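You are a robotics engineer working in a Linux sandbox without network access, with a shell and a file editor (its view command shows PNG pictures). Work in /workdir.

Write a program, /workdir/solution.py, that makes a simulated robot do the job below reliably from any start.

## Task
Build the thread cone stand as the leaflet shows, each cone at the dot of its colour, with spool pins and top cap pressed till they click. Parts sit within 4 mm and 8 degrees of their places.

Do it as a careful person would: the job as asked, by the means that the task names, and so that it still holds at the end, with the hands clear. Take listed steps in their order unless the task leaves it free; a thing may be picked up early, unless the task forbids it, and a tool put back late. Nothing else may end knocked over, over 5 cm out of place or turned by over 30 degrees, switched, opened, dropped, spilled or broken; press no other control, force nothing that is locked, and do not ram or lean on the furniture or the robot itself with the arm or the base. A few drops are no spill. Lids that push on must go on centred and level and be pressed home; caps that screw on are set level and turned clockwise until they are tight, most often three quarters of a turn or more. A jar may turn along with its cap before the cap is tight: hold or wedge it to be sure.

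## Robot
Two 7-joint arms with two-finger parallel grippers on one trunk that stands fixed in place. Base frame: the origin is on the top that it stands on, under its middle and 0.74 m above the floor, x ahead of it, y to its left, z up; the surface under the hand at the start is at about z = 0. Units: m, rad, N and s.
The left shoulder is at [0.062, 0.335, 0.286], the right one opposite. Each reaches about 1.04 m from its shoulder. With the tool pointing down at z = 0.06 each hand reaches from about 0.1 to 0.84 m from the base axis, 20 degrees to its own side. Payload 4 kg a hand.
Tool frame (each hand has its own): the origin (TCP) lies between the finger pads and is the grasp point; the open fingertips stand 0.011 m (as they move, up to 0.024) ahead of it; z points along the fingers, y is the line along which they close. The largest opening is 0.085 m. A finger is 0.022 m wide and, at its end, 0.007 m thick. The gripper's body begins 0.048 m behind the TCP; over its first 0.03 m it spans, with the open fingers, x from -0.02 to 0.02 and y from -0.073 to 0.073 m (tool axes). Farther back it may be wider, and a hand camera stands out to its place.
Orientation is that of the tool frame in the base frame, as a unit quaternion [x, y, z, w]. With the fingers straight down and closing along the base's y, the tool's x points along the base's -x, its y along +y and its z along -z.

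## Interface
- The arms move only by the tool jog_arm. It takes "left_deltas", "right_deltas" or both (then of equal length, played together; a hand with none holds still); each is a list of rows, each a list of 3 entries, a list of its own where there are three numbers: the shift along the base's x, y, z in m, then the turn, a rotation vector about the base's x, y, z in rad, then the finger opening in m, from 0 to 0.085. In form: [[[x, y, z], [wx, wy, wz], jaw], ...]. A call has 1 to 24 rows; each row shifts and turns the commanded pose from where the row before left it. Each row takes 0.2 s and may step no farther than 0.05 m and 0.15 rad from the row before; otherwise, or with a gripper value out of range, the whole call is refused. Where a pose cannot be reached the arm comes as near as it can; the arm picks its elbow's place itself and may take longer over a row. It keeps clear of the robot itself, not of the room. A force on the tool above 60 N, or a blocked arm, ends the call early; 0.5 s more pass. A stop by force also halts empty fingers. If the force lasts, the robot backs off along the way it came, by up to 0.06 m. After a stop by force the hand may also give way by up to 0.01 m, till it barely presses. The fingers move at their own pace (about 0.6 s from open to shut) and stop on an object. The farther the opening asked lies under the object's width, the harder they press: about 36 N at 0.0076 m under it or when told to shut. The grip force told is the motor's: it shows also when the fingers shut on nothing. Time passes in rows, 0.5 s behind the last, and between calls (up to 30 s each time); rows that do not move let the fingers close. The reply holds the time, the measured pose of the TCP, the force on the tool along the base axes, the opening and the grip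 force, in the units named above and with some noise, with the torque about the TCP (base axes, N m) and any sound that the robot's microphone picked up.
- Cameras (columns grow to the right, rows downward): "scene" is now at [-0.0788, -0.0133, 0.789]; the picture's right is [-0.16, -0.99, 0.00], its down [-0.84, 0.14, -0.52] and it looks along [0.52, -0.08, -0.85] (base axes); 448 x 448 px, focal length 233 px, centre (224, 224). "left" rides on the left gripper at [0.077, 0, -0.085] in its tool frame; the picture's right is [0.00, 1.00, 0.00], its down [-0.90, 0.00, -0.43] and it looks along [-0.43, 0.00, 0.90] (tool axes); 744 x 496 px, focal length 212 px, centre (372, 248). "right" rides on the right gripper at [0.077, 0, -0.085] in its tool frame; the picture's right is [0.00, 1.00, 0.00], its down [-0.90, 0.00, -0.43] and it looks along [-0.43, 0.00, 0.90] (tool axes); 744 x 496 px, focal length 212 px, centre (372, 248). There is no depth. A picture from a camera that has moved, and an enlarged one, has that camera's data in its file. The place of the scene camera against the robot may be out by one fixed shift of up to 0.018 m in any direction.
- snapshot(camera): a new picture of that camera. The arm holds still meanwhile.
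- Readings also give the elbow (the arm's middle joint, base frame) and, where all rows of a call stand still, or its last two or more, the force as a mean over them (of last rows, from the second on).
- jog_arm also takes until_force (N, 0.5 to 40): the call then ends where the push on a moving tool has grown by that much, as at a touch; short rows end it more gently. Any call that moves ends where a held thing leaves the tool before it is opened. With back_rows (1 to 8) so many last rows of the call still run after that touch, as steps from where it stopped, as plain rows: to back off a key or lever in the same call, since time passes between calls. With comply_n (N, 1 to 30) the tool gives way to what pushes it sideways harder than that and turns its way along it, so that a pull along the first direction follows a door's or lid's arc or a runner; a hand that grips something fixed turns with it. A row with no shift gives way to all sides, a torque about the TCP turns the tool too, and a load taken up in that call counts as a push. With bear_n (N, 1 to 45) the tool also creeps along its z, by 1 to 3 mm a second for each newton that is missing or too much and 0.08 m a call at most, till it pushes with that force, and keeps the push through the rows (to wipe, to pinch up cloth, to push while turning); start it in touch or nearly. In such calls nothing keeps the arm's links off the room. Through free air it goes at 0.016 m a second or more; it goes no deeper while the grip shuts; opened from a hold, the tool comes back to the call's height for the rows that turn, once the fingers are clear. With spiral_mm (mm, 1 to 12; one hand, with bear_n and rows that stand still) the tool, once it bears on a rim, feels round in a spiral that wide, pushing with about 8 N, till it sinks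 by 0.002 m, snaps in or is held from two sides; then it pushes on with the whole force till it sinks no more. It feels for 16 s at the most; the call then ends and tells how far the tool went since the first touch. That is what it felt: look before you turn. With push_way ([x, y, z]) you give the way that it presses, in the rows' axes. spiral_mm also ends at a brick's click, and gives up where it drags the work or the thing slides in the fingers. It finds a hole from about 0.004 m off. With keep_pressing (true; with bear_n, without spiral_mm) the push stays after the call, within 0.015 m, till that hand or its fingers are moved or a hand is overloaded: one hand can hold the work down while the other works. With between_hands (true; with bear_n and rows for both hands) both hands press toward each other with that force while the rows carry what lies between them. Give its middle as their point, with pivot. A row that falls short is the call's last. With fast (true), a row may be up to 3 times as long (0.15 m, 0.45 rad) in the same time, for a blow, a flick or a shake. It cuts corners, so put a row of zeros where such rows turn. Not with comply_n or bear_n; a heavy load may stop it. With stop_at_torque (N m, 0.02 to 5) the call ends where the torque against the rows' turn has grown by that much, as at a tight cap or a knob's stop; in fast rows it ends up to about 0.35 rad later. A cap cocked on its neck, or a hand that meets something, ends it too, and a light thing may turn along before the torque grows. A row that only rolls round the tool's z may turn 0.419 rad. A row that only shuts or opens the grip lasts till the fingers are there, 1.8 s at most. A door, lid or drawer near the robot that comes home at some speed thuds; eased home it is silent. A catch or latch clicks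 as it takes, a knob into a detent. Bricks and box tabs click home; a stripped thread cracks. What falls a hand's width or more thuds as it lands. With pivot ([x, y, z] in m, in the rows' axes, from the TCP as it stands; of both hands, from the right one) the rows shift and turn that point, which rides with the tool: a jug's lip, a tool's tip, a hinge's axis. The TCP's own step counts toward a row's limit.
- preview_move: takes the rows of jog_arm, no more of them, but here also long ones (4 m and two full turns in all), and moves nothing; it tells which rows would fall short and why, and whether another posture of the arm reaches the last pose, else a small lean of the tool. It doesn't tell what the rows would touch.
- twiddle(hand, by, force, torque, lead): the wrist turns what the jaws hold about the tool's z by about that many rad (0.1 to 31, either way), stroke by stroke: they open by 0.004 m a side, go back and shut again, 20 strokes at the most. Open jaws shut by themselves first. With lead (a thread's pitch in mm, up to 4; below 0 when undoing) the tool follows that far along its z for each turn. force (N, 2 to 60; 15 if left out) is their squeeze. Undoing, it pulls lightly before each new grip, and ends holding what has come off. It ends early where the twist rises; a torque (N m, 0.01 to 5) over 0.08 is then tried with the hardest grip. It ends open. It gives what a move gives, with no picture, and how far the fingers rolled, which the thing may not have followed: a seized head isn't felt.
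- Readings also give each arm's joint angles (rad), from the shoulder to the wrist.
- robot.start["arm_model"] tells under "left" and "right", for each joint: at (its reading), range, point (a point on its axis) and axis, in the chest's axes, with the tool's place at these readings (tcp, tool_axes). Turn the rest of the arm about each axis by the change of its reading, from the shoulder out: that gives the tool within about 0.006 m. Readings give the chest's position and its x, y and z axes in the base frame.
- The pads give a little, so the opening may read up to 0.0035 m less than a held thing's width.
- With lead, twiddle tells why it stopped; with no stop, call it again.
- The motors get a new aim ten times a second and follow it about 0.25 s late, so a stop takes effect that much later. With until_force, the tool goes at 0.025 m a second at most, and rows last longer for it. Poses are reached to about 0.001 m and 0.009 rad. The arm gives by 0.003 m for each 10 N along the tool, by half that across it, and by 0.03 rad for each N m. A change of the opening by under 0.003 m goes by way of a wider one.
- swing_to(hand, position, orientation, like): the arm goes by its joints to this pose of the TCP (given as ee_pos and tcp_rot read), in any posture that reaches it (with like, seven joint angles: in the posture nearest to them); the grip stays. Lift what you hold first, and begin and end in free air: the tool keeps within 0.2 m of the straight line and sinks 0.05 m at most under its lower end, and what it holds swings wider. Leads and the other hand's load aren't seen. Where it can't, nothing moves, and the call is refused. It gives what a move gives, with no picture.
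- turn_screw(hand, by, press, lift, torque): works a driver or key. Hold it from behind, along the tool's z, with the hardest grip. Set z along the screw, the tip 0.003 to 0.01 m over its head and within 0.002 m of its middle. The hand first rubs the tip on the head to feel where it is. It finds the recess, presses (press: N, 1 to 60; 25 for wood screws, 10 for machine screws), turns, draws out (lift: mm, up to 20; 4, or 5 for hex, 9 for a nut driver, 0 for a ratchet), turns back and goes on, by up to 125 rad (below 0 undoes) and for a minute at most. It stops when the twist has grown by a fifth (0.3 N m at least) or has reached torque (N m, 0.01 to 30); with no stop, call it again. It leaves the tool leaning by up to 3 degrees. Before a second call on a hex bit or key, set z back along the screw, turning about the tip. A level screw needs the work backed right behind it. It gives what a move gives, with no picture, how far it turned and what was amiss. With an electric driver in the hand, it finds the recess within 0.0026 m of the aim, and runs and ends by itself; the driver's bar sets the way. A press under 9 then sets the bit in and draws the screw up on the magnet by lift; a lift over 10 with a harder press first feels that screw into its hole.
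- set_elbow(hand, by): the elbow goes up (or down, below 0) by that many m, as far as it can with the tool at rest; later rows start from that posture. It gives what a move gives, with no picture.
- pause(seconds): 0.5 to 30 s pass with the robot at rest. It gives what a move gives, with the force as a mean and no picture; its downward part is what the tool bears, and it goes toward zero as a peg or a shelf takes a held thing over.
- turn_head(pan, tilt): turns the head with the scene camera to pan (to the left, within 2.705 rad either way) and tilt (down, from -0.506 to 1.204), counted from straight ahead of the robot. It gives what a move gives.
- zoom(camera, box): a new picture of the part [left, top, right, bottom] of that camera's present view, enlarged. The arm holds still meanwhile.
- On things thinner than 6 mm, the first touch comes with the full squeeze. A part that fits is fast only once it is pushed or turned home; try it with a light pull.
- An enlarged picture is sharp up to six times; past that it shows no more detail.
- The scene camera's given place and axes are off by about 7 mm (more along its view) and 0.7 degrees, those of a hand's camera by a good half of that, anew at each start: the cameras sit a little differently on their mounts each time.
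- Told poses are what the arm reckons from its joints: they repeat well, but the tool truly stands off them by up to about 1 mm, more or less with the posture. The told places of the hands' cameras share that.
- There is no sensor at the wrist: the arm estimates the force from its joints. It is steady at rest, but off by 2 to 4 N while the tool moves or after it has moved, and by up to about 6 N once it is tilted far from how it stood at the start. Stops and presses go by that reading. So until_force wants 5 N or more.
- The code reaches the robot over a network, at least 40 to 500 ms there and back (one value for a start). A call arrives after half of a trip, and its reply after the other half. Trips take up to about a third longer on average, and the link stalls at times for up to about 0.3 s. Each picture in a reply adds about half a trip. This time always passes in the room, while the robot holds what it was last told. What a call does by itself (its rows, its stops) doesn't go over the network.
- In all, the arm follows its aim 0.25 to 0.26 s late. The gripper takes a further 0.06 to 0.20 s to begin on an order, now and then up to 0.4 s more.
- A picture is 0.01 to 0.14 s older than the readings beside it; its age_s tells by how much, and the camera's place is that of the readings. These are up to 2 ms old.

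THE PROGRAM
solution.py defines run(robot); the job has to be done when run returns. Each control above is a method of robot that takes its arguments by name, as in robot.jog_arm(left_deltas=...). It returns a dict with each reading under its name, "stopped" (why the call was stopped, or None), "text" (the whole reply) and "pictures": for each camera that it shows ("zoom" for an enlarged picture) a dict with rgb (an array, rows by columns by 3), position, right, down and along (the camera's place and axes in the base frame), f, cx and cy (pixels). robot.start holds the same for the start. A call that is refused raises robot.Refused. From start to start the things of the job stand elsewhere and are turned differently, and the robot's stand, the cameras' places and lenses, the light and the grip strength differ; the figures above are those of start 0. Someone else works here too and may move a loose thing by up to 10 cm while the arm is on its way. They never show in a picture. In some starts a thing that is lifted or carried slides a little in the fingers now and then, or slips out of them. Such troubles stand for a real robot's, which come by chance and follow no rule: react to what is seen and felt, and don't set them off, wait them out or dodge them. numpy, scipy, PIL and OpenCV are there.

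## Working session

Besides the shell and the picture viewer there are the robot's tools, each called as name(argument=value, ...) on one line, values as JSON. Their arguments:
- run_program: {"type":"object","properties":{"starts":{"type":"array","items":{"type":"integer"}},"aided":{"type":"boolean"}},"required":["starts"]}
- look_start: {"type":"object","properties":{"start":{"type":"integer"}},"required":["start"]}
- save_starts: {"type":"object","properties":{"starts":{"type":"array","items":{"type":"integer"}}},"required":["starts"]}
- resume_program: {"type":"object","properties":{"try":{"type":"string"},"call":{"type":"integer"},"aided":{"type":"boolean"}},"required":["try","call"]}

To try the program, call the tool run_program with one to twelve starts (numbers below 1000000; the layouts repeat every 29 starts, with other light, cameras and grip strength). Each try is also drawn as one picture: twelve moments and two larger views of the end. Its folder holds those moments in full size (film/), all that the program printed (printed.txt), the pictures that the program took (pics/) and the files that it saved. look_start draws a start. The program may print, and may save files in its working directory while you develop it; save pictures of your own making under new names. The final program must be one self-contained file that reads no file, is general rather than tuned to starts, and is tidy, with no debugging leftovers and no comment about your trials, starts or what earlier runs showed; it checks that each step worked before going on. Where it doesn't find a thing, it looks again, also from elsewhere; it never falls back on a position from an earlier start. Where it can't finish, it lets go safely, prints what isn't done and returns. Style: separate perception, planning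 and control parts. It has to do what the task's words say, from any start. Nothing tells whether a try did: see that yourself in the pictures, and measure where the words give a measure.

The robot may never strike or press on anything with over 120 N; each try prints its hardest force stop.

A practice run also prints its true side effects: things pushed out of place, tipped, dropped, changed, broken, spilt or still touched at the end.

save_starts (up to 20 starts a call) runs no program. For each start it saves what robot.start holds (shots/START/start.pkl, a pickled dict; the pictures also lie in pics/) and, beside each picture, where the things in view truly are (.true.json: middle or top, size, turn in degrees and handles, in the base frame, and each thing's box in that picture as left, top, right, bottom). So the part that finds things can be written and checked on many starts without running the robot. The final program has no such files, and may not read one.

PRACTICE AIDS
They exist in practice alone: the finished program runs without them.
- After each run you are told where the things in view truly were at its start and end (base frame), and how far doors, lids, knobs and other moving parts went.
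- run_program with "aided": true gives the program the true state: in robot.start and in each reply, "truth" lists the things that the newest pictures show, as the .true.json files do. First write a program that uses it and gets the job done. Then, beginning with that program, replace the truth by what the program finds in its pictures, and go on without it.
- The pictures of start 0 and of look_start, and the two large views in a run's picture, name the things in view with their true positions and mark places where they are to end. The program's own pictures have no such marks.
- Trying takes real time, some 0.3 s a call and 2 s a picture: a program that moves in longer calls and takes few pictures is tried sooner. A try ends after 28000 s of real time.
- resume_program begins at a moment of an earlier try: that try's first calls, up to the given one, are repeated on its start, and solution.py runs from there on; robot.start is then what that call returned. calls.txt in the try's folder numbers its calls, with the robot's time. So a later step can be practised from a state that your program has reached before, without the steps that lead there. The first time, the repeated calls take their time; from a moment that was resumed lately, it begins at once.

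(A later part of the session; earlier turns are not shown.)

```bash
cd /workdir; cat src/e_colour.py src/f_parts.py src/g_bench.py
```

```text
def mat_colour(rgb):
    """The pink mat's colour in a picture, or None where too little of it shows."""
    colour = cv2.blur(rgb, (3, 3))[::2, ::2].astype(np.float32) + 4
    red, green, blue = np.log(colour).transpose(2, 0, 1)
    magenta = red + blue - 2 * green
    pink = (magenta > 0.2) & (magenta < 0.52) & (red - blue > 0) & (red - blue < 0.47) & (colour[..., 0] > 55)
    pink = cv2.erode(pink.astype(np.uint8), np.ones((3, 3), np.uint8)) > 0
    if pink.mean() < 0.01:
        return None
    colour = colour[pink]
    light = colour.sum(axis=1)
    return np.median(colour[light >= np.percentile(light, 40)], axis=0)


def colour_masks(view, reference):
    """Sorts the pixels by material; colours count relative to the mat's, which cancels the cast."""
    tone = np.log((cv2.GaussianBlur(view.rgb.astype(np.float32), (0, 0), 0.8) + 4) / reference)
    light, red, blue = tone.mean(axis=2), tone[..., 0] - tone[..., 1], tone[..., 2] - tone[..., 1]
    neutral = (red > -0.42) & (red < -0.11) & (np.abs(blue) < 0.13)
    return {
        "mat": (np.abs(red) < 0.13) & (np.abs(blue) < 0.11) & (light > -0.7),
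        "yellow": (blue < -0.58) & (np.abs(red + 0.03) < 0.14),
        "red": (red > 0.3) & (blue > -0.22),
        "green": (red < -0.48) & (blue < -0.2),
        "blue": (red < -0.25) & (blue > 0.2),
        "brass": (blue < -0.42) & (red > -0.23) & (red < 0.4) & (light > -1.3),
        "grey": neutral & (blue - red > 0.12) & (light > -0.85) & (light < 0.12),
        "black": (light < -0.5) & (red > -0.5) & (red < 0) & (np.abs(blue) < 0.2),
        "steel": neutral,
    }


def seen_area(view, pixel, area, z):
    """The level area at height z that so many pixels cover."""
    middle, right, below = view.on_level(pixel + np.array([[0, 0], [1, 0], [0, 1]]), z)
    return area * abs(np.cross(right - middle, below - middle)[2])


def find_dots(view, colour):
    """The places of the patches that have the colour and the size of a dot on the plate."""
    top = MAT_TOP + PLATE_TOP
    _, _, stats, centres = cv2.connectedComponentsWithStats(view.masks[colour].astype(np.uint8))
    return [view.on_level(centre, top) for centre, area in zip(centres[1:], stats[1:, cv2.CC_STAT_AREA])
            if area >= 4 and 0.3 < seen_area(view, centre, area, top) / (np.pi * DOT_RADIUS ** 2) < 2.6][:12]


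def find_plate(view):
    """The plate's pose and the colours of its dots in the order of HOLES_X, or None."""
    best = None
    for row in map(np.array, itertools.product(*(find_dots(view, colour) for colour in COLOURS))):
        middle = row.mean(axis=0)
        along = unit(row[np.linalg.norm(row - middle, axis=1).argmax()] - middle)
        order = np.argsort((row - middle) @ along)
        if np.abs(row[order] - middle - np.outer(HOLES_X, along)).max() > 0.008:
            continue
        for sign in (1, -1):
            pose = upright(middle - PLATE_TOP * Z, np.arctan2(sign * along[1], sign * along[0]))
            pose = pose.shifted(-DOTS_Y * pose.R[:, 1])
            fit = fit_shape(PLATE, pose, [view], [0.004, 0.004, 0.005, 0, 0, 0.01])
            if fit.support > 0.35 and (best is None or fit.support > best[0].support):
                best = fit, [COLOURS[i] for i in order[::sign]]
    return best and (best[0].pose.at_height(MAT_TOP), best[1])


def find_board(view, plate):
    """The pose of the board that the plate stands on, from the outline of its mat, or None."""
    mat = cv2.morphologyEx((view.masks["mat"] & ~view.blind).astype(np.uint8), cv2.MORPH_OPEN, np.ones((3, 3)))
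    spots = view.on_level(np.argwhere(mat)[:, ::-1], MAT_TOP)
    spots = spots[np.linalg.norm(spots - plate.p, axis=1) < 0.6]
    if len(spots) < 500:
        return None
    best = None
    for yaw in plate.yaw + np.linspace(-0.3, 0.3, 13):
        local, middle, count = upright(plate.p, yaw).to_local(spots), np.zeros(3), 0
        for axis, half in enumerate(MAT_HALF):
            shifts = np.arange(-0.15, 0.15, 0.004)
            ordered = np.sort(local[:, axis])
            inside = np.searchsorted(ordered, shifts + half) - np.searchsorted(ordered, shifts - half)
            middle[axis], count = shifts[inside > 0.997 * inside.max()].mean(), count + inside.max()
        if best is None or count > best[0]:
            best = count, (upright(plate.p, yaw) @ Pose(middle)).at_height(0)
    fit = fit_shape(BOARD, best[1], [view], [0.012, 0.012, 0.008, 0.01, 0.01, 0.03], screens=[(PLATE, plate)])
    return fit.pose if fit.support > 0.2 else None


def calibrate(views, plate):
    """A hand camera's true place on its mount and the plate's pose, from views of the plate."""
    marks = np.array([(x, y, PLATE_TOP) for x in HOLES_X for y in (0, DOTS_Y)])
    seen = []
    for view in views:
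        fit = fit_shape(PLATE, plate, [view], [0.005, 0.005, 0.005, 0.005, 0.005, 0.02])
        fit = fit_shape(PLATE, fit.pose, [view], [0.001, 0.001, 0.001, 0.01, 0.01, 0.005])
        if fit.support > 0.4 and fit.shown > 0.5:
            seen.append((view, view.project(fit.pose.to_world(marks))))
    if len(seen) < 3:
        return None

    def poses(x):
        return Pose(x[:3], rot(x[3:6])), upright(plate.p + [x[6], x[7], 0], plate.yaw + x[8])

    def misfit(x):
        mount, base = poses(x)
        slack = x[9:].reshape(-1, 6)
        errors = [x[:3] / 0.004, x[3:6] / 0.008, (slack / ([0.0003] * 3 + [0.0008] * 3)).ravel()]
        for (view, pixels), give in zip(seen, slack):
            q = (view.told @ mount @ Pose(give[:3], rot(give[3:]))).to_local(base.to_world(marks))
            errors.append((view.centre + view.f * q[:, :2] / q[:, 2:] - pixels).ravel() / 0.2)
        return np.concatenate(errors)

    solution = least_squares(misfit, np.zeros(9 + 6 * len(seen)), x_scale=0.001)
    return poses(solution.x) if solution.cost < 60 * len(seen) else None


@functools.lru_cache(maxsize=None)
def attitudes(kind):
    """The orientations in which a part may rest on a level top, standing ones first."""
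    step = min(0.4, 0.6 * kind.width / kind.shape.radius)

    def all_round(span):
        return upright(np.zeros(3), compass(int(np.ceil(span / step)), span))

    ways = [all_round(2 * np.pi / kind.turns)]
    if kind is not BAR:
        ways.append(all_round(np.pi if kind.two_ended else 2 * np.pi) @ Pose(R=rot(Y * (np.pi / 2 + kind.slope))))
    if kind in (HOLDER, CAP):
        ways.append(Pose(R=rot(np.pi * Y)))
    return stack(ways).R


def resting(shape, turn, middle, ground):
    """The pose of a shape that is let down onto the ground with its middle over a spot."""
    pose = Pose(middle - turn @ shape.middle, turn)
    return pose.shifted(np.multiply.outer(ground.lack(pose.to_world(shape.surface)), Z))


def ways_to_rest(shape, pose, ground):
    """Poses near the given one, each with how far its tilt may be off: level, and tipped over an edge."""
    middle = pose.to_world(shape.middle)
    level = resting(shape, pose.R, middle, ground)
    if np.ptp(ground.under(np.concatenate([level.to_world(shape.corners) + 0.003 * d for d in (X, -X, Y, -Y)]))) < 0.002:
        return [(level, 0.004)]
    most = min(0.3, 0.008 / np.ptp(level.to_world(shape.corners)[:, :2], axis=0).max() * 2.5)
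    ways = [(level, 0.02)]
    for angle in (0.4 * most, 0.8 * most):
        tipped = resting(shape, rot(circle(angle, 0, 16)) @ pose.R, middle, ground)
        ways.append((tipped[tipped.to_world([shape.middle])[:, 0, 2].argmin()], 0.2 * most))
    return ways


def match_colour(view, kind, pose, reach):
    """How well the part's colour fills its outline and ends there, 1 at best, and the pose, moved by
    up to reach, at which it does."""
    middle = pose.to_world(kind.shape.middle)
    scale = view.scale(middle)
    shrink = min(1.0, (14 if reach else 28) / (scale * kind.width))
    corners = view.project(pose.to_world(kind.shape.solids[0].corners)) * shrink
    rim, slack = int(np.ceil(0.22 * kind.width * scale * shrink)), int(reach * scale * shrink)
    origin = np.floor(corners.min(axis=0)) - rim - 1
    size = (corners.max(axis=0) - origin).astype(int) + rim + 3
    if size.max() > 600:
        return 0.0, pose
    inside = np.zeros(size[::-1], np.float32)
    cv2.fillConvexPoly(inside, cv2.convexHull(np.rint((corners - origin) * 16).astype(np.int32)), 1, shift=4)
    border = cv2.dilate(inside, cv2.getStructuringElement(cv2.MORPH_ELLIPSE, (2 * rim + 1,) * 2)) - inside
    patch = cv2.warpAffine(colour_evidence(view, kind.material), np.c_[np.eye(2) * shrink, slack - origin],
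                           tuple((size + 2 * slack).tolist()), borderValue=0.5)
    scores = cv2.matchTemplate(patch, inside / inside.sum() - border / border.sum(), cv2.TM_CCORR)
    _, score, _, place = cv2.minMaxLoc(scores)
    moved = view.on_level(view.project(middle) + (np.array(place) - slack) / shrink, middle[2])
    return score, pose.shifted(moved - middle)


def colour_evidence(view, material):
    return np.where(view.blind, 0.5, view.masks[material]).astype(np.float32)


def colour_patches(view, kind, wanted):
    """The middle pixels of the part-sized patches of its colour, at places that wanted lets pass."""
    pixels = np.argwhere((view.masks[kind.material] & ~view.blind)[::3, ::3])[:, ::-1] * 3
    spots = view.on_level(pixels, MAT_TOP + min(kind.shape.height / 2, kind.width))
    keep = wanted(spots) & (view.scale(spots) * kind.width > 6)
    pixels, spots = pixels[keep], spots[keep]
    for _ in range(150):
        if not len(spots):
            break
        near = np.linalg.norm(spots - spots[0], axis=1) < 2.2 * kind.shape.radius
        middle = spots[near].mean(axis=0)
        near = np.linalg.norm(spots - middle, axis=1) < 1.4 * kind.shape.radius
        if 9 * near.sum() > 0.25 * (view.scale(middle) * kind.width) ** 2:
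            yield pixels[near].mean(axis=0)
        near[0] = True
        pixels, spots = pixels[~near], spots[~near]


# A part as one view has it: the rating is 1 at best, and scale is the view's in pixels per metre.
Sighting = namedtuple("Sighting", "pose rating scale")


def fit_part(view, kind, guesses, ground, screens):
    """The best sighting that the guessed poses lead to."""
    best = Sighting(guesses[0], 0.0, 0.0)
    for guess in guesses:
        pixel = view.project(guess.to_world(kind.shape.middle))
        for pose, tilt in ways_to_rest(kind.shape, guess, ground):
            middle = pose.to_world(kind.shape.middle)
            pose, scale = pose.shifted(view.on_level(pixel, middle[2]) - middle), view.scale(middle)
            shift = 0.0012 + 0.03 * kind.width + 1 / scale
            spin = 0 if kind.round and abs(pose.axis[2]) > 0.8 else min(0.12, 0.2 * kind.width / kind.shape.radius)
            fit = fit_shape(kind.shape, pose, [view], [shift, shift, 0.0006 + 0.02 * tilt, tilt, tilt, spin],
                            screens=screens)
            rating = (fit.support * min(1, fit.shown / 0.5) + match_colour(view, kind, fit.pose, 0)[0]) / 2
            rating -= 0.03 * (pose.tilt > 0.8) + 0.015 * (tilt > 0.03)
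            if rating > best.rating:
                best = Sighting(fit.pose, rating, scale)
    return best


def sight_parts(view, kind, ground, screens, wanted, tries=3):
    """The sightings of a kind of part that lies loose in the view."""
    sightings = []
    for pixel in colour_patches(view, kind, wanted):
        spot = view.on_level(pixel, MAT_TOP + kind.width / 2)
        matches = []
        for turn in attitudes(kind):
            height = ground.under(spot) - ((kind.shape.corners - kind.shape.middle) @ turn[2]).min()
            pose = Pose(view.on_level(pixel, height) - turn @ kind.shape.middle, turn)
            matches.append(match_colour(view, kind, pose, 0.7 * kind.shape.radius))
        order = sorted(range(len(matches)), key=lambda i: -matches[i][0])
        if matches[order[0]][0] > 0.3:
            chosen = order[:tries] + [0] * (kind.round and not kind.slim and 0 not in order[:tries])
            sighting = fit_part(view, kind, [matches[i][1] for i in chosen], ground, screens)
            if sighting.rating > 0.38 and wanted(sighting.pose.to_world([kind.shape.middle]))[0]:
                sightings.append(sighting)
    return sightings


SURE = 0.6


@dataclass(eq=False)
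class Thing:
    """A part on the table; its state is loose, racked or seated. Setbacks holds, by arm and pitch,
    the added cost of the grips that have failed on it."""
    kind: Kind
    pose: Pose
    state: str = "loose"
    rating: float = 1.0
    scale: float = 0.0
    inspected: bool = False
    staged: int = 0
    setbacks: Counter = field(default_factory=Counter)

    @property
    def body(self):
        return self.kind.shape, self.pose

    @property
    def middle(self):
        return self.pose.to_world(self.kind.shape.middle)


def refit(view, thing, screens):
    """A close fit of a thing whose pose is well known."""
    spin = 0 if thing.kind.round and abs(thing.pose.axis[2]) > 0.8 else min(0.03, 0.0015 / thing.kind.shape.radius)
    return fit_shape(*thing.body, [view], [0.002, 0.002, 0.0003, 0.003, 0.003, spin], screens=screens)


def fit_held(view, kind, pose, tool):
    """Fits a part between the fingers, which may have slid down in them from the pose it had."""
    spread = [0.0003, 0.0004, 0.0015, 0.003, 0.003, 0] if kind is PIN else [0.0008, 0.0005, 0.0015, 0.004, 0.012, 0.006]
    pivot, closing = tool.to_world(0.012 * Z), tool.R[:, 1]
    down = -unit(Z - closing * closing[2])
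    fits = [fit_shape(kind.shape, pose.shifted(slide * down), [view], spread, tool.R, pivot)
            for slide in np.arange(0, 0.026, 0.002)]
    if kind is not PIN:
        fits += [fit_shape(kind.shape, start, [view], [0.002, 0.0005, 0.004, 0.004, 0.08, 0.02], tool.R, pivot)
                 for start in (pose, pose.shifted(0.01 * down))]

    def merit(fit):
        turned, slid = angle_of(fit.pose.R @ pose.R.T) > 0.035, np.linalg.norm(fit.pose.p - pose.p) > 0.003
        return fit.support - 0.05 * turned - 0.04 * slid + 0.02 * (fit is fits[0])

    return max(fits, key=merit)


class Bench:
    """What is known of the things on the table."""

    def __init__(self, board, plate):
        self.things, self.seated, self.ghosts = [], {}, []
        self.missing = list(LOOSE_PARTS)
        self.lost_at = None
        self.board = board
        self.put_plate(plate)

    def put_plate(self, plate):
        """Takes a new pose of the plate, which carries the seated parts along."""
        for thing in self.seated.values():
            thing.pose = plate @ self.plate.inverse() @ thing.pose
        self.plate = plate
        self.ground = Relief([(BOARD, self.board), (PLATE, plate)], 0.0)

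    def wall_gap(self, points):
        return WALL_Y - self.board.to_local(points)[..., 1]

    def on_table(self, points):
        local = self.board.to_local(points)[..., :2]
        return ((local > TABLE_LOW) & (local < TABLE_HIGH)).all(axis=-1) & (points[..., 0] > -0.03)

    def stand_gap(self, points):
        """How far the points are from the plate's row of holes, seen from above."""
        x, y, _ = np.moveaxis(self.plate.to_local(points), -1, 0)
        return np.hypot((np.abs(x) - HOLES_X[-1]).clip(0), y)

    def slots(self, kind):
        """The poses of the rack's slots for a slim part."""
        row, z = (PIN_SLOTS, PIN_SLOT_FLOOR) if kind is PIN else (MAST_SLOTS, MAT_TOP)
        return [self.board @ Pose([x, RACK_Y, z]) for x in row]

    def measure_board(self, guess, views):
        """Fits the board, and notes the pins and masts in its rack, these in the order that fits better."""
        starts = [upright(guess.p, yaw) for yaw in (guess.yaw, self.plate.yaw)]
        self.board = max((fit_shape(BOARD, start, views, [0.004, 0.004, 0, 0, 0, 0.008], screens=[(PLATE, self.plate)])
                          for start in starts), key=lambda fit: fit.support).pose
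        self.put_plate(self.plate)

        def support(masts):
            return sum(fit_shape(kind.shape, slot, [view], [0.002, 0.002, 0.0005, 0, 0, 0]).support
                       for kind, slot in zip(masts, self.slots(LOWER_MAST)) for view in views)

        masts = max(itertools.permutations((LOWER_MAST, UPPER_MAST)), key=support)
        for kind, slot in zip((PIN,) * 4 + masts, self.slots(PIN) + self.slots(LOWER_MAST)):
            self.things.append(Thing(kind, slot, "racked", inspected=True))

    def bodies(self, without=None):
        return [(BOARD, self.board), (LEAFLET, self.board), (PLATE, self.plate)] + [
            thing.body for thing in self.things if thing is not without]

    def seat(self, step):
        """The pose at which the step's part ends: in line with the part that it goes on."""
        seat = self.plate @ Pose([step.x, 0, step.z])
        return Pose(self.seated[step.on].pose.p, seat.R).at_height(seat.p[2]) if step.on else seat

    def target(self, step):
        """The body that takes up the step's part."""
        if not step.on:
            return PLATE, self.plate
        below = self.seated[step.on]
        return BAR_WITH_PEG if below.kind is BAR else below.kind.shape, below.pose

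    def note_seated(self, step, pose):
        self.seated[step] = Thing(step.kind, pose, "seated")
        self.things.append(self.seated[step])
        if step.kind in self.missing:
            self.missing.remove(step.kind)

    def after(self, steps):
        """The bench as it will be once the steps are done."""
        later = copy.copy(self)
        later.things, later.seated, later.missing = list(self.things), dict(self.seated), list(self.missing)
        for step in steps:
            for thing in later.free(step.kind)[:1]:
                later.forget(thing)
            later.note_seated(step, later.seat(step))
        return later

    def free(self, kind):
        """The likeliest sightings of the kind's parts that are yet to be built in."""
        found = sorted((t for t in self.things if t.kind is kind and t.state != "seated"), key=lambda t: -t.rating)
        return found if kind.slim else found[:self.missing.count(kind)]

    def unseen(self):
        """The kinds of which some part has not been seen well."""
        return {kind for kind in self.missing
                if sum(t.rating > SURE or t.inspected for t in self.free(kind)) < self.missing.count(kind)}

    def forget(self, thing, ghost=False):
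        """Drops a thing; a ghost is a place that only looked like it."""
        self.things.remove(thing)
        if ghost:
            self.ghosts.append(thing)

    def open_to(self, view, kind):
        """A test of which places in the view a loose part of the kind may be seen at."""
        others = [t.body for t in self.things if t.state == "seated" or t.kind is not kind and t.rating > SURE]
        walls = [(LEAFLET, self.board), (POST, Pose()), (COLUMNS, Pose())]

        def wanted(spots):
            on_table = self.on_table(spots)
            on_table[on_table] = view.shows(spots[on_table], others + walls, margin=0)
            return on_table

        return wanted, others

    def update(self, view, kinds=()):
        """Drops the loose parts that are gone from the view, and looks in it for those of the given
        kinds and for all that are not known well."""
        for thing in [t for t in self.things if t.state == "loose" and not t.kind.slim]:
            corners, screens = thing.pose.to_world(thing.kind.shape.corners), self.bodies(thing)[1:]
            if view.scale(thing.middle) * thing.kind.width > 13 and view.shows(corners, screens).mean() > 0.8:
                if match_colour(view, thing.kind, thing.pose, 0.012)[0] < 0.15:
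                    self.forget(thing)
                    self.lost_at = thing.middle if thing.rating > SURE else self.lost_at
        for kind in sorted(set(kinds) | self.unseen(), key=lambda k: (-k.shape.radius, k.name)):
            wanted, others = self.open_to(view, kind)
            for sighting in sight_parts(view, kind, self.ground, others, wanted):
                self._merge(Thing(kind, sighting.pose, "loose", sighting.rating, sighting.scale))
            self._prune()
        if not self.unseen():
            self.lost_at = None

    def _prune(self):
        """Drops the doubtful sightings that lie within a better one, or are one too many of their kind."""
        for thing in sorted(self.things, key=lambda t: t.rating):
            if thing.state == "loose" and not thing.inspected:
                within = any(other.rating > thing.rating and
                             other.kind.shape.distance(other.pose.to_local(thing.middle)) < 0.3 * thing.kind.width
                             for other in self.things)
                if within or thing.rating < SURE and thing not in self.free(thing.kind):
                    self.forget(thing)

    def _merge(self, new):
        def close(thing):
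            reach = 0.5 * new.kind.width + 0.5 * new.kind.shape.radius
            return thing.kind is new.kind and np.linalg.norm(thing.middle - new.middle) < reach

        if new.rating < 0.65 and any(map(close, self.ghosts)):
            return
        old = next((t for t in self.things if t.state == "loose" and close(t)), None)
        if old is None:
            self.things.append(new)
        elif old.inspected and np.linalg.norm(old.middle - new.middle) < 0.008:
            return
        elif new.rating + 0.1 * np.log(new.scale / old.scale) > old.rating or new.rating > 0.7:
            old.pose, old.rating, old.scale, old.inspected = new.pose, new.rating, new.scale, False

    def inspect(self, view, thing):
        """Measures a loose thing in a close view; returns whether it is there."""
        wanted, others = self.open_to(view, thing.kind)
        sightings = sight_parts(view, thing.kind, self.ground, others, wanted, tries=6)
        sightings = [s for s in sightings if np.linalg.norm(s.pose.p - thing.pose.p) < 2.2 * thing.kind.shape.radius]
        best = max(sightings + [fit_part(view, thing.kind, [thing.pose], self.ground, others)], key=lambda s: s.rating)
        thing.pose, thing.rating, thing.scale, thing.inspected = *best, best.rating > 0.45
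        return thing.inspected


class Eyes:
    """Takes pictures and keeps what is known of each camera."""

    def __init__(self, robot, arms):
        self.robot, self.arms = robot, arms
        self.mounts = {}
        self.lenses = {name: View(picture) for name, picture in robot.start["pictures"].items()}
        self.mat = {name: mat_colour(view.rgb) for name, view in self.lenses.items()}

    def take(self, camera, points=None):
        """A view from the camera, enlarged to the points where there are some."""
        if points is None:
            picture = self.robot.snapshot(camera=camera)["pictures"][camera]
            self.lenses[camera] = View(picture)
        else:
            picture = self.robot.zoom(camera=camera, box=self._box(camera, points))["pictures"]["zoom"]
        view = View(picture, self.mounts.get(camera, Pose()), [(POST, Pose())])
        for side, arm in self.arms.items():
            view.screens += [(finger_shape(round(arm.width * 1000)), arm.pose)]
            view.screens += [] if side == camera else [(WRIST, arm.pose), (arm.chain.links(arm.joints), Pose())]
        colour = mat_colour(view.rgb)
        if colour is not None and (points is None or self.mat[camera] is None):
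            self.mat[camera] = colour
        view.masks = colour_masks(view, self.mat["scene"] if self.mat[camera] is None else self.mat[camera])
        return view

    def _box(self, camera, points):
        lens = self.lenses[camera]
        lens.pose = self.arms[camera].pose @ CAMERA if camera in self.arms else lens.told
        lens.pose = lens.pose @ self.mounts.get(camera, Pose())
        pixels = lens.project(points).clip(0, lens.size)
        low, high = pixels.min(axis=0), pixels.max(axis=0)
        half = lens.size / 2 * np.clip(((high - low) / lens.size).max(), 1 / 6, 1)
        middle = np.clip((low + high) / 2, half, lens.size - half)
        return np.r_[middle - half, middle + half].tolist()


def around(shape, pose, margin):
    corners = pose.to_world(shape.corners)
    return np.concatenate([corners + margin * d for d in (X, -X, Y, -Y)])
```

```bash
cd /workdir; cat src/h_chain.py src/i_plan.py src/m_control.py
```

```text
# ======================================================================================
# Planning
# ======================================================================================

DOWN = np.diag([-1.0, 1.0, -1.0])
CAMERA = Pose([0.077, 0, -0.0843], rot(-0.4452 * Y) @ rot(np.pi / 2 * Z))


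class Chain:
    """An arm's kinematics, for many postures at once."""

    def __init__(self, model, chest):
        self.rest = np.array(model["at"])
        self.limits = np.array(model["range"])
        self.points = chest.to_world(model["point"])
        self.axes = unit(np.array(model["axis"]) @ chest.R.T)
        self.tool = chest @ Pose(model["tcp"], Rotation.from_matrix(np.array(model["tool_axes"]).T).as_matrix())
        self.shoulder = self.points[1]
        self.wrist_length = np.linalg.norm(self.points[5] - self.tool.p)

    def forward(self, q):
        """For rows of joint angles: the tool's poses, and the joints' points and axes."""
        R, p = np.tile(np.eye(3), (len(q), 1, 1)), np.zeros((len(q), 3))
        points, axes = [], []
        for point, axis, angle in zip(self.points, self.axes, (q - self.rest).T):
            points.append(p + R @ point)
            axes.append(R @ axis)
            R = R @ rot(np.outer(angle, axis))
            p = points[-1] - R @ point
        return Pose(p, R) @ self.tool, np.stack(points, 1), np.stack(axes, 1)

    def links(self, joints):
        """The column, upper arm and forearm at a posture, in the base frame."""
        shoulder, elbow, wrist = self.forward(joints[None])[1][0, [1, 3, 5]]
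        return Shape([rod(shoulder * [1, 1, 0], shoulder, 0.052), rod(shoulder, elbow, 0.075), rod(elbow, wrist, 0.06)])

    def track(self, joints, tools):
        """The postures that the arm takes along a path: it moves its joints as little as it can."""
        q, postures = joints[None].copy(), []
        for i in range(len(tools.p)):
            for _ in range(2):
                error, gain, _ = self._linearised(q, tools[i:i + 1])
                q = q + (np.linalg.pinv(gain[0].T, 1e-3) @ error[0]).clip(-0.4, 0.4)
            postures.append(q[0])
        return np.array(postures)

    def _linearised(self, q, tools):
        """The tool's errors at the postures, what each joint does to them, and the joints' points."""
        now, points, axes = self.forward(q)
        error = np.c_[tools.p - now.p, 0.3 * rotvec_of(tools.R @ now.R.swapaxes(1, 2))]
        return error, np.concatenate([np.cross(axes, now.p[:, None] - points), 0.3 * axes], axis=2), points

    def wrist_offset(self, tools):
        return tools.p - self.wrist_length * tools.axis - self.shoulder

    def solve(self, tools):
        """Elbow-up joint angles for the tool's poses, whether they are reached, and the joints' points.

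        The last joint comes back within half a turn of 0 and is not held against its limit.
        """
        wrist = self.wrist_offset(tools)
        span = np.linalg.norm(wrist, axis=1)
        upper, fore = np.linalg.norm(self.points[[3, 5]] - self.points[[1, 3]], axis=1)
        bend = np.arccos(np.clip((span ** 2 - upper ** 2 - fore ** 2) / (2 * upper * fore), -1, 0.98))
        q = np.zeros((len(span), 7))
        q[:, 0] = np.arctan2(wrist[:, 1], wrist[:, 0]) * self.axes[0, 2]
        q[:, 1] = np.arccos(wrist[:, 2] / span) - np.arctan2(fore * np.sin(bend), upper + fore * np.cos(bend))
        q[:, 3] = bend
        _, _, axes = self.forward(q)
        forearm = axes[:, 4] * np.sign(self.axes[4] @ (self.points[5] - self.points[3]))
        q[:, 5] = np.arccos(np.clip((forearm * tools.axis).sum(axis=1), -1, 1))
        q[:, 4] = signed_angle(axes[:, 5], np.cross(forearm, tools.axis), axes[:, 4])
        now, _, axes = self.forward(q)
        q[:, 6] = signed_angle(now.R[:, :, 0], tools.R[:, :, 0], axes[:, 6])
        free = [0, 1, 3, 4, 5, 6]
        for _ in range(4):
            error, gain, points = self._linearised(q, tools)
            gain = gain[:, free]
            step = np.linalg.solve(gain @ gain.swapaxes(1, 2) + 1e-5 * np.eye(6), gain @ error[..., None])
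            q[:, free] += step[..., 0].clip(-0.3, 0.3)
        q[:, 6] = wrap(q[:, 6])
        inside = (q[:, :6] > self.limits[:6, 0] + 0.04) & (q[:, :6] < self.limits[:6, 1] - 0.04)
        reached = (np.abs(error).max(axis=1) < 0.002) & inside.all(axis=1)
        return q, reached & (q[:, 3] > 0.3) & (q[:, 5] > 0.15) & (np.abs(q[:, 4]) < 2.0), points


def signed_angle(a, b, about):
    """Row by row, the angle from a to b about the given axes."""
    return np.arctan2((np.cross(a, b) * about).sum(axis=1), (a * b).sum(axis=1))


def strain(q):
    """What postures cost for being near a stretched or folded arm, a straight wrist or a joint's limit."""
    excess = np.c_[0.75 - q[:, 3], 3 * (q[:, 3] - 2.35), 1.5 * (0.55 - q[:, 5]), 2 * (q[:, 5] - 1.8),
                   0.6 * (np.abs(q[:, 4]) - 1.0), np.abs(q[:, 6]) - 2.3].clip(0)
    return np.where(np.abs(q[:, 6]) < 2.85, 8 * (excess ** 2).sum(axis=1), np.inf)


def straight(a, b, step=0.04, windings=0):
    """The poses after a up to b, a row apart: the tool's z swings the short way, and it rolls about that."""
    swing = rot_between(a.axis, b.axis)
    roll = Pose(R=(swing @ a.R).T @ b.R).yaw + 2 * np.pi * windings
    count = int(np.ceil(max(np.linalg.norm(b.p - a.p) / step, np.hypot(roll, angle_of(swing)) / 0.14, 0.01)))
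    t = np.arange(1, count + 1)[:, None] / count
    return Pose(a.p + t * (b.p - a.p), rot(t * rotvec_of(swing)) @ a.R @ rot(t * roll * Z))


OPEN = 0.085
HOVER = 0.06
GRASP_PLAY, TIGHT_PLAY, RELEASE_PLAY = 0.02, 0.009, 0.012
ELBOW_ROOM = 0.085
STAND_ROOM = 0.15

# A way to hold a part: the tool's pose in the part's frame, the part's width there, and the
# opening with which the fingers come down.
Hold = namedtuple("Hold", "cost pitch pose width opening")

# A way to move a part: the arm takes it at the tool pose grasp.
Transfer = namedtuple("Transfer", "cost arm grasp hold")


@dataclass
class Load:
    """A part in the fingers, with its pose in the tool's frame and the width that they read."""
    kind: Kind
    held: Pose
    width: float
    setbacks: int = 0

    @property
    def points(self):
        return self.held.to_world(self.kind.shape.surface)


def millimetres(length):
    return round(min(length, OPEN) * 1000)


@functools.lru_cache(maxsize=None)
def holds(kind, anyhow):
    """The ways to hold a part, cheapest first; with anyhow also those that only do to put it aside."""
    tip = fingertip_reach(kind.width)
    zone = np.outer(np.arange(*kind.zone, 0.0005), Z)
    enough = min(0.017, 0.8 * np.ptp(kind.zone))
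    found = []
    for pitch in np.radians([0] + [side * a for a in (12, 24, 35, 45, 55, 70, 90, 115, 135) for side in (1, -1)]):
        turn = rot(-Y * pitch) @ DOWN
        for depth, aside in itertools.product((0.012, 0.007, 0.0033, 0.001, -0.002, -0.0045, -0.0065),
                                              (0, -0.006, 0.006) if abs(pitch) > 0.3 else (0,)):
            pose = Pose(kind.grip * Z + turn @ [aside, 0, depth - tip], turn)
            x, _, z = pose.to_local(zone).T
            covered = 0.0005 * ((np.abs(x) < 0.0105) & (z < tip - 0.0005) & (z > tip - 0.036)).sum()
            if covered >= 0.004:
                cost = 3 * min(pitch ** 2, 1.5 * abs(pitch)) + 3 * (1 - min(covered / enough, 1)) ** 2
                cost += 40 * abs(aside) + 10 * (0.012 - depth) + 0.1 * (pitch < 0)
                found.append(Hold(cost, pitch, pose, kind.width, kind.width + GRASP_PLAY))
    found += [Hold(hold.cost + 2 + 15 * abs(x), hold.pitch, hold.pose.shifted(x * X), width, width + GRASP_PLAY)
              for hold in found if abs(hold.pitch) < 0.5 for x, width in kind.spare_grips if anyhow]
    found += [hold._replace(cost=hold.cost + 1.2, opening=hold.width + TIGHT_PLAY) for hold in found]
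    return sorted(found, key=lambda hold: hold.cost)


def hovering(tools):
    """The poses from which the tool comes down: above it, in the plane between the fingers."""
    closing = tools.R[..., 1]
    return tools.shifted(HOVER * unit(Z - closing * closing[..., 2:]))


def parked(arm):
    """Tool poses high above the work and out of the other arm's way, the farthest aside first."""
    bearings = np.sign(arm.chain.shoulder[1] * arm.chain.axes[0, 2]) * np.array([0.6, 0.1, -0.2])
    return arm.chain.forward(np.array([[bearing, 0.15, 0, 0.85, 0, 0.9, 0] for bearing in bearings]))[0]


def raised(arm):
    """The tool's first pose, above all that may stand on the table and with the last joint well in range."""
    last_axis = arm.chain.forward(arm.joints[None])[2][0, 6]
    return Pose([min(arm.aim.p[0], 0.45), arm.aim.p[1], 0.43], rot(-last_axis * np.sign(arm.joints[6])) @ arm.aim.R)


class Planner:
    """Chooses poses and paths in the room as the bench has it, leaving out the thing to be taken."""

    def __init__(self, bench, without=None):
        self.bench = bench
        self.bodies = bench.bodies(without)
        self.trunk = [(POST, Pose()), (COLUMNS, Pose())]
        self.wall = [(WALL, bench.board)]

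    def near(self):
        return [(Relief(self.bodies + self.trunk + self.wall, margin), margin, price)
                for margin, price in ((0.0025, np.inf), (0.007, 2.0), (0.016, 0.7))]

    def sky(self):
        return Relief(self.bodies, 0.022, TALLEST)

    def wide(self):
        return Relief(self.bodies + self.trunk[:1], 0.065)

    def own(self):
        return Relief(self.trunk, 0.004)

    def crowding(self, tools, points):
        """What tool poses cost for bringing the points (tool frame) near other things."""
        world = tools.to_world(points)
        world[..., 2] -= 0.004 * (points[:, 2] < -0.025)
        return sum(np.where(relief.lack(world) > margin - 0.0012, price, 0) for relief, margin, price in self.near)

    def reached(self, arm, tools):
        """The arm's postures at the tool poses, and which of them it can take with its links clear."""
        q, reached, joints = arm.chain.solve(tools)
        shares = np.linspace(0, 1, 6)[:, None]
        links = [joints[:, None, a] + shares * (joints[:, None, b] - joints[:, None, a]) for a, b in ((1, 3), (3, 5))]
        reached &= self.bench.wall_gap(joints[:, 3:]).min(axis=1) > ELBOW_ROOM
        reached &= (np.abs(q[:, 6]) < 2.2) | (not arm.hemmed_in)
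        return q, reached & (self.wide.lack(np.concatenate(links, axis=1)) < 0)

    def effort(self, arm, tools, points=None):
        """What tool poses cost the arm; with points (tool frame) it must also be able to lift these clear."""
        lifted = tools if points is None else tools.shifted(np.outer(self.sky.lack(tools.to_world(points)) + 0.01, Z))
        q, reached = self.reached(arm, stack([tools, lifted]))
        cost = np.where(reached, strain(q), np.inf).reshape(2, -1).max(axis=0)
        return cost + 0.06 * np.abs(q[:len(cost), 6] - arm.joints[6])

    def transfers(self, thing, goals, arms, limit, anyhow=False):
        """The ways to take the thing to one of the goal poses that cost less than limit, cheapest first."""
        sources = thing.pose @ thing.kind.symmetries
        found, efforts = [], {}
        for hold in holds(thing.kind, anyhow):
            if hold.cost > limit:
                break
            grasps, places = sources @ hold.pose, goals @ hold.pose
            alike = hold.pitch, hold.pose.p[0].round(1)
            if alike not in efforts:
                bulk = np.r_[hand_points(millimetres(hold.opening)), hold.pose.to_local(thing.kind.shape.corners)]
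                efforts[alike] = [(arm, self.effort(arm, grasps, bulk) + arm.reluctance + thing.setbacks[arm, hold.pitch],
                                   self.effort(arm, places, bulk)) for arm in arms]
            able = [entry for entry in efforts[alike] if hold.cost + entry[1].min() + entry[2].min() < limit]
            if not able:
                continue
            taking, leaving = (hand_points(millimetres(hold.width), millimetres(opening))
                               for opening in (hold.opening, hold.width + RELEASE_PLAY))
            take = hold.cost + self.crowding(grasps, taking) + 0.5 * (np.pi - grasps.tilt) + 6 * grasps.R[:, 2, 1] ** 2
            leave = self.crowding(places, leaving) if take.min() < limit else np.inf
            for arm, there, back in able:
                cost = take + there + (leave + back).min()
                found += [Transfer(cost[i], arm, grasps[i], hold) for i in np.flatnonzero(cost < limit)]
            if found:
                limit = min(limit, min(way.cost for way in found) + 2.5)
        return varied(sorted(found, key=lambda way: way.cost))

    def placings(self, arm, load, goals):
        """Those of the goal poses at which the arm can leave its load, best first."""
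        tools = goals @ load.held.inverse()
        hand = hand_points(millimetres(load.width), millimetres(load.width + RELEASE_PLAY))
        cost = self.effort(arm, tools, np.r_[hand, load.points]) + self.crowding(tools, hand)
        return [goals[i] for i in cheapest(cost, 4)]

    def peeks(self, arm, load, goal, step):
        """Tool poses near the goal from which the camera sees both the load and where it goes in."""
        offsets = np.concatenate([circle(r, step.entry + up, 8) for r, up in ((0.016, 0.022), (0.034, 0.026))])
        parts = goal.shifted(offsets)
        tools = parts @ load.held.inverse()
        target = self.bench.target(step)
        mouth = np.concatenate([circle(r, step.entry + 0.001, 8) + goal.p for r in (0.005, 0.012)])
        others = [t.body for t in self.bench.seated.values() if t.pose is not target[1]]
        cost = self.effort(arm, tools) + 25 * np.linalg.norm(offsets[:, :2], axis=1)
        cost += self.crowding(tools, np.r_[hand_points(millimetres(load.width)), load.points])
        for i in np.flatnonzero(np.isfinite(cost)):
            screens = others + [(load.kind.shape, parts[i]), (finger_shape(millimetres(load.width)), tools[i])]
            cost[i] += 5 * (1 - in_sight(mouth, (tools[i] @ CAMERA).p, screens).mean())
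        return [tools[i] for i in cheapest(cost, 4)]

    def viewpoints(self, arm, points, distance, near, unlike=()):
        """Tool poses from which the camera sees the points, best first: close to the pose near, and
        turned and moved away from those in unlike."""
        middle = points.mean(axis=0)
        outward = unit(np.cross(middle - arm.chain.shoulder, Z))
        turns = (rot(np.outer((0, 0.4, 0.8, -0.4), outward))[:, None] @ rot(np.outer(compass(12), Z)) @ DOWN).reshape(-1, 3, 3)
        ways = unit(np.concatenate([[Z], circle(0.35, 1, 6), circle(0.8, 1, 8)]))
        eyes = middle + np.concatenate([ways * distance * more for more in (1, 1.25)])
        hidden = np.array([1 - in_sight(points, eye, self.bodies + self.trunk).mean() for eye in eyes])
        cost = 6 * hidden + 2 * (1 - unit(eyes - middle)[:, 2]) + 6 * np.linalg.norm(eyes - middle, axis=1)
        tools = Pose(eyes[:, None] - turns @ CAMERA.p, turns).flat()
        local = (tools @ CAMERA).inverse().to_world(points)
        across, down = (local[..., :2] / np.maximum(local[..., 2:], 1e-3)).transpose(2, 0, 1)
        cost = np.repeat(cost, len(turns)) + 6 * ((np.abs(across) > 1.2) | (down < -0.95) | (down > 0.08)).mean(axis=1)
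        cost += 0.3 * angle_of(tools.R @ near.R.T) + np.linalg.norm(tools.p - near.p, axis=1)
        for other in unlike:
            cost += 2 * (1.7 - angle_of(tools.R @ other.R.T)).clip(0)
            cost += 12 * (0.14 - np.linalg.norm(tools.p - other.p, axis=1)).clip(0)
        best = cheapest(cost, 500)
        tools, hand = tools[best], hand_points(millimetres(arm.width))
        cost = cost[best] + self.effort(arm, tools) + 2 * self.crowding(tools, hand)
        cost[self.sky.lack(tools.to_world(hand)) > 0] = np.inf
        return [tools[i] for i in cheapest(cost, 6)]

    def free_spots(self, kind, arms):
        """A few level, free places for a part that the arms reach with ease, as its standing poses."""
        bench, ground = self.bench, self.bench.ground
        grid = np.stack(np.meshgrid(np.arange(0.15, 0.7, 0.02), np.arange(-0.45, 0.45, 0.02), 0), -1).reshape(-1, 3)
        grid[:, 2] = ground.under(grid)
        spots = upright(grid[:, None], bench.plate.yaw + np.array([0, np.pi / 2])).flat()
        outline_points = kind.shape.surface[::3, None] * [1, 1, 0] + circle(0.012, 0, 4)
        pads = spots.to_world(np.r_[outline_points.reshape(-1, 3), circle(0.03, 0, 24)])
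        spans = np.array([np.linalg.norm((spots.p - arm.chain.shoulder)[:, :2], axis=1) for arm in arms])
        aside = bench.stand_gap(spots.p)
        cost = 20 * (np.abs(spans - 0.47) - 0.1).clip(0).sum(axis=0) + aside + 60 * (STAND_ROOM - aside).clip(0)
        relief, margin, _ = self.near[-1]
        for points, price in ((pads, np.inf), (spots.to_world(circle(0.055, 0)), 2.0), (spots.to_world(circle(0.08, 0)), 0.7)):
            cost += np.where(relief.lack(points + 0.008 * Z) > margin, price, 0)
        cost[(np.ptp(ground.under(pads), axis=1) > 0.001) | (spots.p[:, 2] > MAT_TOP + 0.001)] = np.inf
        chosen = []
        for i in cheapest(cost, 400):
            if len(chosen) < 3 and all(np.linalg.norm(spots.p[i] - other.p) > 0.12 for other in chosen):
                chosen.append(spots[i])
        return chosen

    def routes(self, arm, goal, load=None):
        """Paths from the arm's pose to the goal that are in reach and clear, the simplest first."""
        start = arm.aim
        points = hand_points(millimetres(arm.width), millimetres(arm.opening if load is None else load.width))
        points = points if load is None else np.r_[points, load.points]
        short = straight(start, goal, 0.005)
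        if len(short.p) < 13 and (self.crowding(short, points) < 2).all() and self._feasible(arm, short):
            yield straight(start, goal)
        inner = [self._drawn_in(arm, pose) for pose in (start, goal)]
        for a, b in ((start, goal), inner, (inner[0], Pose(inner[0].p, goal.R)), (Pose(inner[1].p, start.R), inner[1])):
            for windings in (0, 1, -1):
                path = stack([start, straight(start, a, 0.03), straight(a, b, 0.03, windings), straight(b, goal, 0.03)])
                heights = path.p[:, 2] + maximum_filter1d(self.sky.lack(path.to_world(points)).clip(0), 3)
                heights = np.minimum(np.maximum.accumulate(heights), np.maximum.accumulate(heights[::-1])[::-1])
                path = stack([path.at_height(heights), goal])
                world = path.to_world(points)
                clear = (self.own.lack(world) < 0.003).all() and self.bench.wall_gap(world).min() > 0.03
                if clear and self._feasible(arm, path):
                    yield path

    def _feasible(self, arm, path):
        """Whether the arm can follow the path; it may begin at a pose that would not be chosen."""
        q, reached = self.reached(arm, path)
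        roll = np.unwrap(np.r_[arm.joints[6], q[:, 6]])
        in_range = abs(roll[-1]) < np.pi and np.abs(roll).max() < max(3.0, abs(roll[1]) + 0.2)
        return in_range and reached[min(reached.argmax(), len(q) // 3):].all()

    @staticmethod
    def _drawn_in(arm, tool):
        """The pose shifted so that the wrist is at an easy distance, toward the arm's own side of the post."""
        wrist = arm.chain.wrist_offset(tool) * [1, 1, 0]
        side = np.sign(arm.chain.shoulder[1])
        bearing = side * np.clip(side * np.arctan2(wrist[1], wrist[0]), -0.8, -0.45 if arm.hemmed_in else np.pi)
        span = np.clip(np.linalg.norm(wrist), 0.38, 0.5)
        return tool.shifted(span * np.array([np.cos(bearing), np.sin(bearing), 0]) - wrist)


def cheapest(cost, count):
    order = np.argsort(cost)[:count]
    return order[np.isfinite(cost[order])]


def varied(transfers, count=10):
    """The first transfers that differ clearly from each other."""
    kept = []
    for way in transfers:
        if len(kept) < count and all(way.arm is not old.arm or angle_of(way.grasp.R @ old.grasp.R.T) > 0.35 for old in kept):
            kept.append(way)
    return kept


# ======================================================================================
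# Control
# ======================================================================================

class Trouble(Exception):
    """A step did not go as planned; the text says how."""


class Arm:
    """One arm; aim is the commanded pose of its tool, and load what it holds."""

    def __init__(self, robot, side):
        self.robot, self.side = robot, side
        start = robot.start
        self.chain = Chain(start["arm_model"][side], Pose(start["chest position"], np.array(start["chest axes"]).T))
        self.clicked, self.resting, self.load = False, False, None
        self.wall_gap = lambda points: np.full(points.shape[:-1], np.inf)
        self._read(start)
        self.aim, self.opening = self.pose, OPEN

    @property
    def hemmed_in(self):
        """Whether the elbow could swing into the wall."""
        return bool(self.wall_gap(self.chain.shoulder) < 0.45)

    @property
    def reluctance(self):
        """What it costs to call on this arm rather than the other."""
        return 0.4 * self.resting + 2 * self.hemmed_in

    def _read(self, reply):
        side = self.side
        self.pose = Pose(reply[side + "_ee_pos"], Rotation.from_quat(reply[side + "_tcp_rot"]).as_matrix())
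        self.width = reply[side + "_gripper_width"]
        self.joints = np.array(reply[side + "_joint angles"])
        sounds = " ".join(line for line in reply["text"].splitlines() if line.startswith("heard"))
        self.clicked = self.clicked or "snap" in sounds or "click" in sounds
        return reply["stopped"]

    def _rows(self, poses):
        before = stack([self.aim, poses[:-1]])
        turns = rotvec_of(poses.R @ before.R.swapaxes(1, 2))
        return {self.side + "_deltas": [[shift.tolist(), turn.tolist(), self.opening]
                                        for shift, turn in zip(poses.p - before.p, turns)]}

    def jog(self, poses, **how):
        """Runs through the poses, one to a row; returns why the arm stopped early, or None."""
        self.resting = False
        for part in np.array_split(np.arange(len(poses.p)), -(-len(poses.p) // 24)):
            stopped = self._read(self.robot.jog_arm(**self._rows(poses[part]), **how))
            self.aim = poses[part[-1]]
            if stopped:
                self.aim = Pose(self.pose.p, self.aim.R if how else self.pose.R)
            if self.load and self.width < 0.4 * self.load.width:
                raise Trouble(f"the {self.load.kind.name} slipped out of the fingers")
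            if stopped:
                return stopped
        return None

    def can_follow(self, path):
        picked = np.unique(np.linspace(0, len(path.p) - 1, 24).round().astype(int))
        try:
            return "every row is in reach" in self.robot.preview_move(**self._rows(path[picked]))["text"]
        except self.robot.Refused:
            return False

    def rows_along(self, path):
        stops = stack([self.aim, path])
        legs = [straight(stops[i], stops[i + 1], 0.045) for i in range(len(path.p)) if gap(stops[i], stops[i + 1]) > 1e-6]
        return stack(legs + [path[-1]])

    def steady_rows(self, rows):
        """How many of the rows can be run before the elbow strays from its highest place."""
        q = self.chain.track(self.joints, rows)
        elbows = self.chain.forward(q)[1][:, 3]
        off = np.linalg.norm(elbows - self.chain.solve(rows)[2][:, 3], axis=1)
        cramped = (self.wall_gap(elbows) < ELBOW_ROOM + 0.025) | self.hemmed_in & (np.abs(q[:, 6]) > 2.3)
        strays = (off > 0.15) | (off > 0.015) & cramped
        return strays.argmax() if strays.any() else len(q)

    def follow(self, path):
        """A long move through free air, with halts to raise the elbow where it would stray."""
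        rows = self.rows_along(path)
        for _ in range(8):
            count = self.steady_rows(rows)
            if count >= len(rows.p) - 1:
                break
            if count:
                self.run(rows[:count])
                rows = rows[count:]
            self.raise_elbow()
            if self.steady_rows(rows[:1]) == 0:
                self.run(rows[:1])
                rows = rows[1:]
        self.run(rows)

    def run(self, rows):
        """Runs the rows and makes sure that the tool arrives."""
        stopped = self.jog(rows)
        if not stopped and 0.0015 < gap(self.pose, self.aim) < 0.03:
            self.aim = self.pose
            stopped = self.jog(stack([straight(self.aim, rows[-1]), rows[-1]]))
        if stopped or gap(self.pose, rows[-1]) > 0.004:
            self.aim = self.pose
            raise Trouble(f"the {self.side} arm did not get through: {stopped or 'it fell short'}")
        self.aim = self.aim.shifted(0.4 * (self.pose.p - self.aim.p))

    def go(self, pose, step=0.03):
        self.run(self.rows_along(straight(self.aim, pose, step)))

    def feel(self, pose, force, step=0.004):
        """Goes toward the pose until the push has grown by force; returns whether it touched."""
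        return self.jog(straight(self.aim, pose, step), until_force=force) is not None

    def grip(self, opening):
        self.opening = float(np.clip(opening, 0, OPEN))
        self.jog(stack([self.aim] * 2))

    def release(self):
        load, self.load = self.load, None
        self.grip(load.width + RELEASE_PLAY)

    def raise_elbow(self):
        self._read(self.robot.set_elbow(hand=self.side, by=0.15))
        self.aim = self.pose


def gap(a, b):
    """How far two poses differ, as a length."""
    return max(np.linalg.norm(a.p - b.p), 0.15 * np.linalg.norm(rotvec_of(a.R @ b.R.T)))
```

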